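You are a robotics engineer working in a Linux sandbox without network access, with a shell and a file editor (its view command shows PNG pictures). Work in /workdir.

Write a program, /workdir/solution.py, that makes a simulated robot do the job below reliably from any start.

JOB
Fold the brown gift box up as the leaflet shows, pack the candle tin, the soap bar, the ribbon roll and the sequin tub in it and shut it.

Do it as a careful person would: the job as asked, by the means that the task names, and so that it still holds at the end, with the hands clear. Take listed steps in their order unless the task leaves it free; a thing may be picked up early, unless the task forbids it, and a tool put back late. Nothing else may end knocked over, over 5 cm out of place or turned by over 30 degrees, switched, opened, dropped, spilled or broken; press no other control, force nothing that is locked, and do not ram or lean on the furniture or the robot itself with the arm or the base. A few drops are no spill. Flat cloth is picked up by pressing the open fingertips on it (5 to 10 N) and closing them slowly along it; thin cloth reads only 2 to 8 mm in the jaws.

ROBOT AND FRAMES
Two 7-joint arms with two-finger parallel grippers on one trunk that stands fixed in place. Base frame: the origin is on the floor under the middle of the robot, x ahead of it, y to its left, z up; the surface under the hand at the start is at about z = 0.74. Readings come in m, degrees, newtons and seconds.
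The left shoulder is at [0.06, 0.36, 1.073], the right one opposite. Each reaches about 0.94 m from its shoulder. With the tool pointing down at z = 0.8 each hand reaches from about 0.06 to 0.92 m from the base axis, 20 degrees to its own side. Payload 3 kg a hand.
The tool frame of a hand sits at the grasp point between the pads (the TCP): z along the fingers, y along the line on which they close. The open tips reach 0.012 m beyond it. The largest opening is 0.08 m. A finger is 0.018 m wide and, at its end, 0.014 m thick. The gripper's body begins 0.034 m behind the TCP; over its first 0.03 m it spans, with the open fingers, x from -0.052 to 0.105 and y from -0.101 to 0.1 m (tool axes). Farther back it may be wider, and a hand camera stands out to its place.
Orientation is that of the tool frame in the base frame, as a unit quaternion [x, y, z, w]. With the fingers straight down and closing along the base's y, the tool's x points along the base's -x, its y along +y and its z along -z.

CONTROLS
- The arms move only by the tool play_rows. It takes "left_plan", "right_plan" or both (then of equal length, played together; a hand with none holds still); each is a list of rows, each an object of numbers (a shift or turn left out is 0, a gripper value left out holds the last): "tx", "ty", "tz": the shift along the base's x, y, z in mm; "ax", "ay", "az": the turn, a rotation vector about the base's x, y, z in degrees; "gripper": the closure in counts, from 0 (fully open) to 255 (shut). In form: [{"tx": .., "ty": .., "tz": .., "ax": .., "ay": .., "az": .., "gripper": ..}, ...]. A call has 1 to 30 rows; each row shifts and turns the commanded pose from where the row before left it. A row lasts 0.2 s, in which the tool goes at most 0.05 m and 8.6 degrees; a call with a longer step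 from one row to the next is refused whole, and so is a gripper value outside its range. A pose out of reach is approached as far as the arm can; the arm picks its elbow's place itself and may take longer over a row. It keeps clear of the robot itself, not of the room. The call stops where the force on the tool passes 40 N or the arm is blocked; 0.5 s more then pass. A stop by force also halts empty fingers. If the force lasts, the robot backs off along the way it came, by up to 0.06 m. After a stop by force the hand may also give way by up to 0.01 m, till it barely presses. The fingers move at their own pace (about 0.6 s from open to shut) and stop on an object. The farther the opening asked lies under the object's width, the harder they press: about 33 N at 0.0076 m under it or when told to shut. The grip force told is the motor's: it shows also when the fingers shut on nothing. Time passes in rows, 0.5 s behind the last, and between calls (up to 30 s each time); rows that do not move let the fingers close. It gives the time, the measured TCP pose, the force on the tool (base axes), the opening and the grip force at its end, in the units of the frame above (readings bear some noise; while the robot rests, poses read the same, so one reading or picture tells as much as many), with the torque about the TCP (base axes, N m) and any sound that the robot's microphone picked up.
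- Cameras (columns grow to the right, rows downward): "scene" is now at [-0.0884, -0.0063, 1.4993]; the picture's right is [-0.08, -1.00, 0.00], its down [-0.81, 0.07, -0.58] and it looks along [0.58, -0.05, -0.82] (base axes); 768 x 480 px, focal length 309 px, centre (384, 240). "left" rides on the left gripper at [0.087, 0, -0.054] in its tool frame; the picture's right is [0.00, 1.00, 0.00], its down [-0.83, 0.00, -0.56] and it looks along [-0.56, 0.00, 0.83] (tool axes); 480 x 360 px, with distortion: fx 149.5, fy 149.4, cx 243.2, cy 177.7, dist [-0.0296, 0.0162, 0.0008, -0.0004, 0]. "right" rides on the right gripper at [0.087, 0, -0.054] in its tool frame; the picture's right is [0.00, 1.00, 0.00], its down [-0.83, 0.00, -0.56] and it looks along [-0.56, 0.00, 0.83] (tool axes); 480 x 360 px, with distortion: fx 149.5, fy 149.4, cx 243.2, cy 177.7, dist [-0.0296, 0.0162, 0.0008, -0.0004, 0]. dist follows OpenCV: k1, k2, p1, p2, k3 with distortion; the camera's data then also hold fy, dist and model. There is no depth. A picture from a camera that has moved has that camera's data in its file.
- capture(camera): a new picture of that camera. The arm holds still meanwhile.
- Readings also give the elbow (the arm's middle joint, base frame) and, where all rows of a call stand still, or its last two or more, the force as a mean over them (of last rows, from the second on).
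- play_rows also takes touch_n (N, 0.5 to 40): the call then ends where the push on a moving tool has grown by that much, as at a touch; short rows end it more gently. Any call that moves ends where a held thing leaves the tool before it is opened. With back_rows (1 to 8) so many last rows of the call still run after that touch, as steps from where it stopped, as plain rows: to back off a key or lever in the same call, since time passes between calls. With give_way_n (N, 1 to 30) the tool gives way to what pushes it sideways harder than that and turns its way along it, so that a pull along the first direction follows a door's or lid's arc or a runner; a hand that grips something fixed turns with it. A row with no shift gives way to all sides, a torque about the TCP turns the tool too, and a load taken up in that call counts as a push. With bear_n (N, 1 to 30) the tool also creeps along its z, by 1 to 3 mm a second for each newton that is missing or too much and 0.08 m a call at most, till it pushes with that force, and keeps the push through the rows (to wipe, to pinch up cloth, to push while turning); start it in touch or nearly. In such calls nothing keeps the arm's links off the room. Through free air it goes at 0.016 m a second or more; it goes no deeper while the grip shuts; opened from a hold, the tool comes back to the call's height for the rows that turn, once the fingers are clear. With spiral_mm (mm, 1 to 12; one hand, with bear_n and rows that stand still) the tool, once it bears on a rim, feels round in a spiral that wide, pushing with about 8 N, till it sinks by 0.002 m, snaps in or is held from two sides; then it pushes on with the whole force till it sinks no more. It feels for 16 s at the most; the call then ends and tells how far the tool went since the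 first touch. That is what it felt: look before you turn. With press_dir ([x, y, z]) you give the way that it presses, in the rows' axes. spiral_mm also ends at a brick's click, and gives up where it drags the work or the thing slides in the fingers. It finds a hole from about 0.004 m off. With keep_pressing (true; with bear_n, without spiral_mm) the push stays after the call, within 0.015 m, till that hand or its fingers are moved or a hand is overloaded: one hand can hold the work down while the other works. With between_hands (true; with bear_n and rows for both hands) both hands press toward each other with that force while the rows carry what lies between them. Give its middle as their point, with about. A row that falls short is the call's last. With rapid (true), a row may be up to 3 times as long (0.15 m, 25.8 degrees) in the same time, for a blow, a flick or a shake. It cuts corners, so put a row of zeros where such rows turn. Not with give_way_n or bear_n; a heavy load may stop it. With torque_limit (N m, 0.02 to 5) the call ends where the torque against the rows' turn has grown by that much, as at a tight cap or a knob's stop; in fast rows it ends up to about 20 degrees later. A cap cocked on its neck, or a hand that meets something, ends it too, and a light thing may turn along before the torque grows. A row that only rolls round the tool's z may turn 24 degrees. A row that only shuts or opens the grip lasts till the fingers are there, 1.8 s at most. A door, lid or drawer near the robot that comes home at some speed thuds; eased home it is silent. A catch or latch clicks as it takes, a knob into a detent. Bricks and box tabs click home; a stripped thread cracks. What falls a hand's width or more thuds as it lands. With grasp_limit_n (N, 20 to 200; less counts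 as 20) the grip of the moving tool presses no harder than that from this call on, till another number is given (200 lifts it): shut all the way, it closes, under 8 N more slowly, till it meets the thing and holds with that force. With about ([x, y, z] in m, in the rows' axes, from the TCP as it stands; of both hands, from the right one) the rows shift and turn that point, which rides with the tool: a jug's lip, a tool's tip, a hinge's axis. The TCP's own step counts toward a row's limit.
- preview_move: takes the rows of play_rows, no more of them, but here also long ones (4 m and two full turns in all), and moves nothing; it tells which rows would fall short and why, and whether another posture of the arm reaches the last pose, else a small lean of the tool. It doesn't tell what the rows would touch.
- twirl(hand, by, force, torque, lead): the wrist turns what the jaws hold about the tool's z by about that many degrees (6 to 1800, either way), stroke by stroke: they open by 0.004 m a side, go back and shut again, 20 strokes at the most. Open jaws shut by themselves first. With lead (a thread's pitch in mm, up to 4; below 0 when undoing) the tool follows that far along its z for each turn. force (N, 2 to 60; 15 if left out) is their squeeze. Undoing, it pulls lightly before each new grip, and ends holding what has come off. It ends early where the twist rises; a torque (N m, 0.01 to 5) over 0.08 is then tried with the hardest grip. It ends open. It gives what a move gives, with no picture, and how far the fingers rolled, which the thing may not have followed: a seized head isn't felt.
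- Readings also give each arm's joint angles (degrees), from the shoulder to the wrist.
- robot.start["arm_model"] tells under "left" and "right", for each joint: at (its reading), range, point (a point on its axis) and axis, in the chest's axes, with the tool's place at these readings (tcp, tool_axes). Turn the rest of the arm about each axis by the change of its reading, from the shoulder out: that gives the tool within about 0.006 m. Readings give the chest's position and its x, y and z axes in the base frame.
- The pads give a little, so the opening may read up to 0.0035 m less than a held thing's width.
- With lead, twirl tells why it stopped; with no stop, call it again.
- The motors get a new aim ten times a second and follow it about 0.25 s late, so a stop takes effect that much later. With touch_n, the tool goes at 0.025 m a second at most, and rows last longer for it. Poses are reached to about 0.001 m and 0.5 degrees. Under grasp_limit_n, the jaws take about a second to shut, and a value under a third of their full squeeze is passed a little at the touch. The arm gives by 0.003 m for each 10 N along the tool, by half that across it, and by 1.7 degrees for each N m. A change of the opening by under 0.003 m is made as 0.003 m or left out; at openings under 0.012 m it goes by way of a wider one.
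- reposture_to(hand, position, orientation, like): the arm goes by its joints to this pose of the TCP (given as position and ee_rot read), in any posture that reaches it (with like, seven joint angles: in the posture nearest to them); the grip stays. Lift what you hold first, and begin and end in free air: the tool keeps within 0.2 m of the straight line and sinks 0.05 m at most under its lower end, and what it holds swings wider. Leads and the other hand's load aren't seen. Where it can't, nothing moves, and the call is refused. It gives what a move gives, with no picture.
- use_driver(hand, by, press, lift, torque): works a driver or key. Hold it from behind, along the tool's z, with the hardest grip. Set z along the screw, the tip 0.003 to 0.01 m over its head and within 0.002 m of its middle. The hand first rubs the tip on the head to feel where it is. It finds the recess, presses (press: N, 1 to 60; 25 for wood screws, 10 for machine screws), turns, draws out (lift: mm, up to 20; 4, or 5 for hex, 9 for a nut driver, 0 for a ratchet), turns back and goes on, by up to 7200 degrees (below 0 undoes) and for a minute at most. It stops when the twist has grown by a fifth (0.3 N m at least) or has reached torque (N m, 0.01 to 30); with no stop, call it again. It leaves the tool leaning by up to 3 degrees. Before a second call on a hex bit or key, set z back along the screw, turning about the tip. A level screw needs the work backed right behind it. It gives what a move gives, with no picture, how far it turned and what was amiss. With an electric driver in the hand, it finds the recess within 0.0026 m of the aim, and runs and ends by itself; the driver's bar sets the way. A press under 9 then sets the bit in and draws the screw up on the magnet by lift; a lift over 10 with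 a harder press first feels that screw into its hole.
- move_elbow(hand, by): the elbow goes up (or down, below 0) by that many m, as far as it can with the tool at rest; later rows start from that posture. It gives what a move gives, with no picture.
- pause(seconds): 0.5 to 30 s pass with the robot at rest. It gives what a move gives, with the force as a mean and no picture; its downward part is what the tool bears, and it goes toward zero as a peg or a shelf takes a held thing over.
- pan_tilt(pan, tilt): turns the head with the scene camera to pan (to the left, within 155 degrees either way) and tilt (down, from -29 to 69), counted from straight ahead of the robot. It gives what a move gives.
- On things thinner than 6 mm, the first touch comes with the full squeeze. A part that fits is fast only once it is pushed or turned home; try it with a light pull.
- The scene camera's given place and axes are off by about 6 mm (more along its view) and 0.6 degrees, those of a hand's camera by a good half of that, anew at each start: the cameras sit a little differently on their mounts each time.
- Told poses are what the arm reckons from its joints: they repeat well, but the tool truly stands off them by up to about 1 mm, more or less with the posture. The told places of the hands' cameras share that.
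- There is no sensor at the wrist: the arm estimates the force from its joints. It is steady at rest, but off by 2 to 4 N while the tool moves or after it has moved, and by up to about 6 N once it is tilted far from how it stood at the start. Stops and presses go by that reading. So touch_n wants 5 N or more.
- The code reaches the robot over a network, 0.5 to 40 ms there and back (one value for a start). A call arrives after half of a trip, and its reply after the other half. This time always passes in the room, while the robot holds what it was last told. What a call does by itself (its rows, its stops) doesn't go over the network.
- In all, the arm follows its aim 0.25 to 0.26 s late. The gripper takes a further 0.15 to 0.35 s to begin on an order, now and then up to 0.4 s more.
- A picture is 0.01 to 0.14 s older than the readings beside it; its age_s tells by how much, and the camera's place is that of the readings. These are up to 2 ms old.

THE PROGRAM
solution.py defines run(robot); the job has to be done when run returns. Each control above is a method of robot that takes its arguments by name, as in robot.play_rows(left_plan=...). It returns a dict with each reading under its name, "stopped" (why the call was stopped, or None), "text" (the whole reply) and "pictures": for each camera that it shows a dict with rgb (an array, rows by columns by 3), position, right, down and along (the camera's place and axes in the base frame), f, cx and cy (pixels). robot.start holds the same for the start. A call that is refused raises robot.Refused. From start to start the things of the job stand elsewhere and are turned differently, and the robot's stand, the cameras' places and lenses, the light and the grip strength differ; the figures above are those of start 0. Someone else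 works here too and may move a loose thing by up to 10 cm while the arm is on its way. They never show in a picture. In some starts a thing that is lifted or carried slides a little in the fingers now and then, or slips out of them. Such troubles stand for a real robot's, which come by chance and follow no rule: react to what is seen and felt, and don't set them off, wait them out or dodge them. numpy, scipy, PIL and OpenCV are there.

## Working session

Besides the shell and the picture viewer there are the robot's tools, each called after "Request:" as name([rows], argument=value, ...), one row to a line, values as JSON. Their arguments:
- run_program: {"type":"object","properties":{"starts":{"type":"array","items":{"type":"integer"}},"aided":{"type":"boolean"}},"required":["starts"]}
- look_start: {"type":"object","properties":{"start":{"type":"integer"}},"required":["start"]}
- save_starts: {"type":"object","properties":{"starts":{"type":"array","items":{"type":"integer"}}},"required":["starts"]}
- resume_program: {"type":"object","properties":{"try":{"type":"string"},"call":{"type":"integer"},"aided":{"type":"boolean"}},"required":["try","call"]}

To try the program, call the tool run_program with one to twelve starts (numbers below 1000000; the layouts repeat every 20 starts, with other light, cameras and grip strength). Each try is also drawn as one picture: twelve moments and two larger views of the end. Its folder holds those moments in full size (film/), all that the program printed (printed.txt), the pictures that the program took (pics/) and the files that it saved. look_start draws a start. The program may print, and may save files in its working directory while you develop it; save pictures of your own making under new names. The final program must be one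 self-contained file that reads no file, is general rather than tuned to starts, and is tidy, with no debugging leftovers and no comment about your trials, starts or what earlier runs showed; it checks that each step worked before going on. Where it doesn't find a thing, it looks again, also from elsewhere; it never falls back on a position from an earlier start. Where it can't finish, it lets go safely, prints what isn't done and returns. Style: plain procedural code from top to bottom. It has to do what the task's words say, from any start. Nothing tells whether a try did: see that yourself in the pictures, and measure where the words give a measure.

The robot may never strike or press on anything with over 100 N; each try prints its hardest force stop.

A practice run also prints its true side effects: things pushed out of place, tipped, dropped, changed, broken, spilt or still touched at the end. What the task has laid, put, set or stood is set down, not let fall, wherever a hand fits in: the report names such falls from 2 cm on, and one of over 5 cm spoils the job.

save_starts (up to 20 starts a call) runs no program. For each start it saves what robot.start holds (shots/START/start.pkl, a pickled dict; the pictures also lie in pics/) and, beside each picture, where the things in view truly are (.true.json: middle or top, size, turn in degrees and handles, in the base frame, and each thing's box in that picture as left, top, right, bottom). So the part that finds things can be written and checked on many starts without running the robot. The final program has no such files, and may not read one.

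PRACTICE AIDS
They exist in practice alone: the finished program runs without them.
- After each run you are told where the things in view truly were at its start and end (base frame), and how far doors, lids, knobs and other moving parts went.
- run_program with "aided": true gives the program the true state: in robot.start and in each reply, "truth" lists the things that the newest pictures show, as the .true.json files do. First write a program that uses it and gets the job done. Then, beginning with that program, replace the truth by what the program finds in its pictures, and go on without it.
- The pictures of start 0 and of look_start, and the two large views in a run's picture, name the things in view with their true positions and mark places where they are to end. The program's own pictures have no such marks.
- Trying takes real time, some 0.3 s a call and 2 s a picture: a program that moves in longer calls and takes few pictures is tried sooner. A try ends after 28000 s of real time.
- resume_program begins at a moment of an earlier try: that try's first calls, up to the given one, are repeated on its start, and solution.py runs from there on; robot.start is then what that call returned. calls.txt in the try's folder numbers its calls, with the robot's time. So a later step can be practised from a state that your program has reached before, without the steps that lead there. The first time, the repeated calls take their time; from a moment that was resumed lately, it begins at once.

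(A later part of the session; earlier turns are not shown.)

```bash
cd /workdir; ls; ls dev runs; cat dev/motion.py; echo ------; cat dev/dbg.py; echo ------; cat dev/fold.py
```

```text
dev
pics
runs
shots
solution.py
start0
dev:
dbg.py
fold.py
kin.py
last.sh
lib0.py
lib1.py
motion.py
vis.py

runs:
002_start0
003_start8
004_start8
005_start8
006_start8
007_start8
008_start8
009_start16
010_start8
011_start8
012_start8
013_start14
import math

import cv2
import numpy as np
from scipy.spatial.transform import Rotation

TABLE = 740.0
CARD = 2.8
TIP = 12.0
FINGER = 14.0
X, Y, Z = np.eye(3)

state = {}


class Trouble(Exception):
    """A step cannot be done."""


def unit(v):
    return np.asarray(v, float) / np.linalg.norm(v)


def turn(axis, degrees):
    return Rotation.from_rotvec(unit(axis) * math.radians(degrees)).as_matrix()


def sin(degrees):
    return np.sin(np.radians(degrees))


def cos(degrees):
    return np.cos(np.radians(degrees))


def measured(hand):
    reading = state["reading"]
    return (np.array(reading[hand + "_position"]) * 1000,
            Rotation.from_quat(reading[hand + "_ee_rot"]).as_matrix())


def force(hand):
    return np.array(state["reading"][hand + "_force"])


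def rows_for(hand, stops, speed):
    place, axes, gap = state["aim"][hand]
    rows = []
    for new_place, new_axes, gap in stops:
        spin = Rotation.from_matrix(new_axes @ axes.T).as_rotvec(degrees=True)
        count = max(1, math.ceil(max(np.linalg.norm(new_place - place) / (0.2 * speed), np.linalg.norm(spin) / 8)))
        for i in range(1, count + 1):
            part = Rotation.from_rotvec(spin * i / count, degrees=True).as_matrix()
            rows.append((place + (new_place - place) * i / count, part @ axes, gap))
        place, axes = new_place, new_axes
    return rows


def move_both(robot, ways, speed=200, **options):
    """Lead each hand through its stops (place, axes, opening); tells whether all of them were reached."""
    aims = {hand: rows_for(hand, stops, speed) for hand, stops in ways.items()}
    count = max(len(rows) for rows in aims.values())
    for first in range(0, count, 30):
        plans = {}
        for hand, rows in aims.items():
            plan = plans[hand + "_plan"] = []
            for i in range(first, min(first + 30, count)):
                place, axes, gap = rows[min(i, len(rows) - 1)]
                old_place, old_axes, _ = state["aim"][hand]
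                spin = Rotation.from_matrix(axes @ old_axes.T).as_rotvec(degrees=True)
                row = dict(zip(("tx", "ty", "tz", "ax", "ay", "az"), map(float, [*(place - old_place), *spin])))
                plan.append(dict(row, gripper=int(round(255 * (1 - gap / 80)))))
                state["aim"][hand] = (place, axes, gap)
        reading = state["reading"] = robot.play_rows(**plans, **options)
        note(reading)
        if reading["stopped"] or "short" in reading["text"]:
            for hand in ways:
                state["aim"][hand] = (*measured(hand), state["aim"][hand][2])
            return False
    return True


def move(robot, hand, stops, speed=200, **options):
    return move_both(robot, {hand: stops}, speed, **options)


def at(point, camera, gap, fingers=-Z, across=0.0, side=X, ahead=0.0):
    """A stop, from box coordinates: the fingertips' end lies at point."""
    origin, frame = state["frame"]
    z = unit(fingers)
    x = unit(camera - z * (camera @ z))
    y = np.cross(z, x)
    y = y if y @ side > 0 else -y
    place = origin + frame @ (np.asarray(point, float) - TIP * z - across * y - ahead * x)
    x, z = frame @ x, frame @ z
    return place, np.column_stack([x, np.cross(z, x), z]), gap


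def raised(stop, height):
    place, axes, gap = stop
    return np.array([place[0], place[1], max(place[2], TABLE + height)]), axes, gap


def shifted(stop, by):
    return stop[0] + by, stop[1], stop[2]


def over_to(hand, stop, height=90):
    return [raised(state["aim"][hand], height), raised(stop, height), stop]


def leaning(toward, degrees):
    """The fingers' direction when the wrist leans toward a level direction."""
    return -Z * cos(degrees) - toward * sin(degrees)


def hold(robot, hand, stop, sink=8, height=90):
    move(robot, hand, over_to(hand, shifted(stop, 10 * Z), height))
    move(robot, hand, [shifted(stop, -sink * Z)], speed=25)
    rep('hold', hand)
------

np.set_printoptions(suppress=True, precision=1, linewidth=200)
_LOG = open('log.txt', 'w')
def log(*a):
    _LOG.write(' '.join(str(x) for x in a)+'\n'); _LOG.flush()
SHORT = {'left side':'Ls','right side':'Rs','left front ear':'Lfe','right front ear':'Rfe','left back ear':'Lbe','right back ear':'Rbe','front wall':'fw','wall top':'top','inner wall':'in','back wall':'bw','lid':'lid','lid flap':'flap','left lid wing':'Lw','right lid wing':'Rw'}
import pickle
_REC = open('rec.pkl', 'wb')
def note(r):
    if 'left_position' in r and 'aim' in state:
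        pickle.dump(dict({k: v for k, v in r.items() if k != 'pictures'}, aim=dict(state['aim']), frame=state.get('frame')), _REC); _REC.flush()
    extra = [l for l in r['text'].split('\n') if not l.startswith(('time','left_','right_','chest','head','left joints','right joints','taken'))]
    if extra: log('  !!', extra)
    if 'truth' in r: state['truth'] = r['truth']
def tr():
    return {t['name'].replace('brown gift box', '').strip(): t for t in state.get('truth', [])}
def true_pose():
    T = tr()
    M = {'front wall': (0,-91.8), 'back wall': (0,91.4), 'left side': (-96.5,0), 'right side': (96.5,0)}
    flat = lambda *n: all(k in T and abs(T[k]['now'])<3 for k in n)
    if flat('front wall'): M['wall top'] = (0,-144.9)
    if flat('back wall'): M['lid'] = (0,144.4)
    if flat('back wall','lid'): M['lid flap'] = (0,317.2); M['left lid wing'] = (-92,231); M['right lid wing'] = (92,231)
    A = [M[k] for k in M if k in T]; B = [T[k]['pivot'][:2] for k in M if k in T]
    if '' in T: A.append((0,0)); B.append(T['']['centre'][:2])
    if len(A) < 2: return None
    A = np.array(A)@[1,1j]; B = np.array(B)@[1,1j]*1000
    w = np.sum((B-B.mean())*np.conj(A-A.mean())); w /= abs(w)
    o = B.mean()-w*A.mean()
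    return np.array([o.real, o.imag, np.degrees(np.angle(w))])
def frame_from_truth():
    x, y, yaw = true_pose()
    F = turn(Z, yaw)
    if F[0,0] < 0: F[:,0] *= -1
    state['frame'] = (np.array([x, y, TABLE]), F)
def angles():
    return {SHORT[k]: t['now'] for k, t in tr().items() if 'now' in t}
def rep(tag, h=None):
    r = state['reading']; T = tr()
    s = f"{tag} t={r['time']}"
    o, F = state['frame']
    if h: s += f" {h[0]} {F.T@(measured(h)[0]-o)} F{F.T@force(h)} w={r[h+'_gripper_width']*1000:.1f}"
    s += ' ' + ' '.join(f'{k}={v:.0f}' for k, v in sorted(angles().items()) if abs(v) > 1.5)
    if '' in T: s += f" | box {F.T@(np.array(T['']['centre'])*1000-o)} {T['']['yaw']:.0f} {T['']['tilt']}"
    log(s)
def snap(robot, *cams):
    for c in cams or ('scene',): note(robot.capture(camera=c))
def begin(robot):
    state['reading'] = robot.start
    if 'left_position' not in robot.start: state['reading'] = robot.pause(seconds=0.5)
    note(state['reading'])
    state['aim'] = {h: (*measured(h), min(80, state['reading'][h+'_gripper_width']*1000)) for h in ('left','right')}
------

def crease(robot, hand, hinge, out, length, camera, lean, by_pad, final=165):
    """Lift a flat flap by its edge and bend it over, so far that it springs back to upright."""
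    hinge = np.array([*hinge, 0.0])
    fingers = leaning(camera, lean) - (0.045 * out if by_pad else 0)
    gap, across = (80, 40) if by_pad else (0, -FINGER)

    def corner(reach, height):
        return at(hinge + reach * out + height * Z, camera, gap, fingers, across, out, 9 if lean else 0)

    move(robot, hand, over_to(hand, corner(length + 5, 12)))
    move(robot, hand, [corner(length + 5, -0.5), corner(length - 4.5, -0.5)], speed=20); rep('edge', hand)
    move(robot, hand, [corner(length * cos(a) - 4.5, length * sin(a) - 0.5) for a in range(4, 37, 4)], speed=25); rep('lifted', hand)
    move(robot, hand, [corner(length + 4, length * sin(36)), corner(length + 4, 2)], speed=60); rep('rest', hand)
    way = [corner(length * cos(a) + CARD / 2 * sin(a), length * sin(a) - np.interp(a, (15, 50, 90), (12, 8, 12))) for a in range(15, 91, 15)]
    way += [corner((length - 13) * cos(a) + CARD / 2 * sin(a), (length - 13) * sin(a) + CARD / 2 * (1 - cos(a))) for a in np.linspace(105, final, 5)]
    move(robot, hand, way, speed=40); rep('bent', hand)
    move(robot, hand, way[-2:-6:-1] + [corner(6, length - 10), corner(6, 78)], speed=80); rep('done', hand)


def fold_ear(robot, hand, sx, sy, final=160):
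    hinge = np.array([sx * 97.5, sy * 88.0, 33.0])
    out, along = sx * X, sy * Y
    camera = along

    def push(a):
        ray = along * cos(a) - out * sin(a)
        normal = out * cos(a) + along * sin(a)
        return at(hinge + 40 * ray + normal * (CARD / 2 + FINGER * abs(normal[0]) + 9 * abs(normal[1])), camera, 0)

    move(robot, hand, over_to(hand, push(-25)))
    move(robot, hand, [push(a) for a in np.linspace(0, 90, 7)], speed=60); rep('ear 90', hand)
    move(robot, hand, [push(a) for a in np.linspace(105, final, 5)], speed=60); rep('ear bent', hand)
    move(robot, hand, [push(130), push(100), raised(push(85), 90)], speed=100); rep('ear done', hand)
```

```bash
cd /workdir; cat dev/kin.py; echo -----; cat dev/vis.py; echo ----; cat dev/last.sh; echo; tail -60 solution.py
```

```text
import numpy as np, pickle
from scipy.spatial.transform import Rotation
DH = [(0,333,0),(0,0,-90),(0,316,90),(82.5,0,90),(-82.5,384,-90),(0,0,90),(88,0,90)]
LIM = np.radians([[-164,164],[-99,99],[-164,164],[6,174],[-164,164],[-33,179],[-209,119]])
SG = np.array([1,1,1,-1,1,-1,1]); OFF = np.radians([0,0,0,0,0,180,45])
MIR = np.diag([1.,-1,1])
def frames(q):
    T = np.eye(4); T[:3,3] = (60,-360,740); out = []
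    for (a,d,al),t in zip(DH, SG*q+OFF):
        ca,sa = np.cos(np.radians(al)),np.sin(np.radians(al)); c,s = np.cos(t),np.sin(t)
        T = T@np.array([[c,-s,0,a],[s*ca,c*ca,-sa,-sa*d],[s*sa,c*sa,ca,ca*d],[0,0,0,1]]); out.append(T)
    E = np.eye(4); E[:3,:3] = Rotation.from_euler('z',135,degrees=True).as_matrix(); E[2,3] = 207
    out.append(T@E); return out
def toR(h, p, R):
    return (p, R) if h=='right' else (MIR@p, MIR@R@MIR)
def fk(h, q):
    T = frames(q)[-1]; return toR(h, T[:3,3], T[:3,:3])
def jac(Ts):
    p = Ts[-1][:3,3]
    return np.array([[*np.cross(T[:3,2], p-T[:3,3])/1000, *T[:3,2]] for T in Ts[:7]]).T
def load(path):
    out = []
    with open(path,'rb') as f:
        while True:
            try: out.append(pickle.load(f))
            except Exception: return out
def ik(h, q, p, R, pull=0.0, Q0=np.radians([0,0,0,90,0,73,-45]), iters=6):
    p, R = toR(h, p, R); q = q.copy()
    for i in range(iters):
        Ts = frames(q); J = jac(Ts)
        e = np.r_[(p-Ts[-1][:3,3])/1000, Rotation.from_matrix(R@Ts[-1][:3,:3].T).as_rotvec()]
        if i and np.abs(e).max() < 1e-4: break
        P = J.T@np.linalg.inv(J@J.T+1e-4*np.eye(6))
        dq = P@e
        if i == 0: dq += (np.eye(7)-P@J)@(Q0-q)*pull
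        q = np.clip(q+dq, LIM[:,0], LIM[:,1])
    return q, np.linalg.norm(e[:3])*1000
def seg(a,b,r,n): return [(*(np.array(a)+(np.array(b)-np.array(a))*t), r) for t in np.linspace(0,1,n)]
SPH = {
 2: seg((0,0,-200),(0,0,-60),58,4)+seg((82,0,0),(82,55,0),56,2),
 3: seg((0,0,0),(0,0,55),56,2)+seg((-82,70,0),(-82,120,0),56,2),
 4: seg((0,0,-260),(0,10,-200),55,3)+seg((0,45,-160),(0,88,-70),36,4)+seg((0,85,-30),(0,75,5),45,2),
 5: seg((0,0,5),(45,0,5),48,2)+seg((88,-10,0),(88,40,0),44,3),
 7: seg((0,0,-170),(0,0,-125),44,3)+seg((0,-78,-58),(0,78,-58),23,8)+seg((0,-78,-82),(0,78,-82),24,8),
}
SPH = {k: np.array(v,float) for k,v in SPH.items()}
def spheres(h, q):
    Ts = frames(q); P = np.vstack([S[:,:3]@Ts[k][:3,:3].T+Ts[k][:3,3] for k,S in SPH.items()])
    return (P if h=='right' else P@MIR)
RAD = np.concatenate([S[:,3] for S in SPH.values()]); NAME = [f'{k+1}.{i}' for k,S in SPH.items() for i in range(len(S))]
def clearance(ql, qr):
    A, B = spheres('left', ql), spheres('right', qr)
    D = np.linalg.norm(A[:,None]-B[None],axis=2)-RAD[:,None]-RAD[None]
    i, j = np.unravel_index(D.argmin(), D.shape)
    return D[i,j], NAME[i], NAME[j]
-----
import json, numpy as np, cv2
from PIL import Image
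def load(path):
    c = json.load(open(path+'.json'))
    c['rgb'] = np.array(Image.open(path+'.png').convert('RGB'))
    for k in ('position','right','down','along'): c[k] = np.array(c[k])
    return c
def project(c, P):
    d = P - c['position']
    z = d @ c['along']; x = d @ c['right']/z; y = d @ c['down']/z
    if 'dist' in c:
        k1,k2,p1,p2,k3 = c['dist']; r2 = x*x+y*y
        s = 1+k1*r2+k2*r2**2+k3*r2**3
        x, y = x*s+2*p1*x*y+p2*(r2+2*x*x), y*s+p1*(r2+2*y*y)+2*p2*x*y
    return np.stack([c['cx']+c['f']*x, c['cy']+c.get('fy',c['f'])*y], -1)
def ortho(c, o, yaw, xr, yr, res, z):
    ys = np.arange(yr[0], yr[1], res); xs = np.arange(xr[0], xr[1], res)
    Y, X = np.meshgrid(ys, xs)
    co, si = np.cos(yaw), np.sin(yaw)
    P = np.stack([o[0]+co*X-si*Y, o[1]+si*X+co*Y, np.full_like(X, z)], -1)
    uv = (project(c, P)-0.5).astype(np.float32)
    return cv2.remap(c['rgb'], uv[...,0], uv[...,1], cv2.INTER_CUBIC)
----
#!/bin/bash
d=$(ls -d /workdir/runs/* | tail -1); echo $d; cat $d/log.txt

def note(r):
    if 'left_position' in r and 'aim' in state:
        pickle.dump(dict({k: v for k, v in r.items() if k != 'pictures'}, aim=dict(state['aim']), frame=state.get('frame')), _REC); _REC.flush()
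    extra = [l for l in r['text'].split('\n') if not l.startswith(('time','left_','right_','chest','head','left joints','right joints','taken'))]
    if extra: log('  !!', extra)
    if 'truth' in r: state['truth'] = r['truth']
def tr():
    return {t['name'].replace('brown gift box', '').strip(): t for t in state.get('truth', [])}
def true_pose():
    T = tr()
    M = {'front wall': (0,-91.8), 'back wall': (0,91.4), 'left side': (-96.5,0), 'right side': (96.5,0)}
    flat = lambda *n: all(k in T and abs(T[k]['now'])<3 for k in n)
    if flat('front wall'): M['wall top'] = (0,-144.9)
    if flat('back wall'): M['lid'] = (0,144.4)
    if flat('back wall','lid'): M['lid flap'] = (0,317.2); M['left lid wing'] = (-92,231); M['right lid wing'] = (92,231)
    A = [M[k] for k in M if k in T]; B = [T[k]['pivot'][:2] for k in M if k in T]
    if '' in T: A.append((0,0)); B.append(T['']['centre'][:2])
    if len(A) < 2: return None
    A = np.array(A)@[1,1j]; B = np.array(B)@[1,1j]*1000
    w = np.sum((B-B.mean())*np.conj(A-A.mean())); w /= abs(w)
    o = B.mean()-w*A.mean()
    return np.array([o.real, o.imag, np.degrees(np.angle(w))])
def frame_from_truth():
    x, y, yaw = true_pose()
    F = turn(Z, yaw)
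    if F[0,0] < 0: F[:,0] *= -1
    state['frame'] = (np.array([x, y, TABLE]), F)
def angles():
    return {SHORT[k]: t['now'] for k, t in tr().items() if 'now' in t}
def rep(tag, h=None):
    r = state['reading']; T = tr()
    s = f"{tag} t={r['time']}"
    o, F = state['frame']
    if h: s += f" {h[0]} {F.T@(measured(h)[0]-o)} F{F.T@force(h)} w={r[h+'_gripper_width']*1000:.1f}"
    s += ' ' + ' '.join(f'{k}={v:.0f}' for k, v in sorted(angles().items()) if abs(v) > 1.5)
    if '' in T: s += f" | box {F.T@(np.array(T['']['centre'])*1000-o)} {T['']['yaw']:.0f} {T['']['tilt']}"
    log(s)
def snap(robot, *cams):
    for c in cams or ('scene',): note(robot.capture(camera=c))
def begin(robot):
    state['reading'] = robot.start
    if 'left_position' not in robot.start: state['reading'] = robot.pause(seconds=0.5)
    note(state['reading'])
    state['aim'] = {h: (*measured(h), min(80, state['reading'][h+'_gripper_width']*1000)) for h in ('left','right')}
def run(robot):
    begin(robot)
    state['frame'] = (np.array([0,0,TABLE]), np.eye(3))
    rng = np.random.default_rng(1)
    for k in range(40):
        x = rng.uniform(380, 680); y = rng.uniform(-100, 200); dx = rng.uniform(-170, 170)
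        cams = [(Y,-Y),(Y,-Y),(-X,-X),(-X,-Y)][k%4]
        lL, lR = rng.uniform(0, 25, 2)
        zL, zR = rng.uniform(70, 110, 2)
        sl = at((x-dx/2, y+150, zL), cams[0], 80, leaning(Y,lL)); sr = at((x+dx/2, y-200, zR), cams[1], 80, leaning(-Y,lR))
        move_both(robot, {'left':[sl], 'right':[sr]})
        for d in (200, 230, 260, 290, 320, 350):
            t = robot.preview_move(right_plan=[dict(ty=d/10)]*10)['text']
            if 'short' in t: break
        log(k, d, t[:150])
        pickle.dump(dict(preview=t, d=d), _REC)
```

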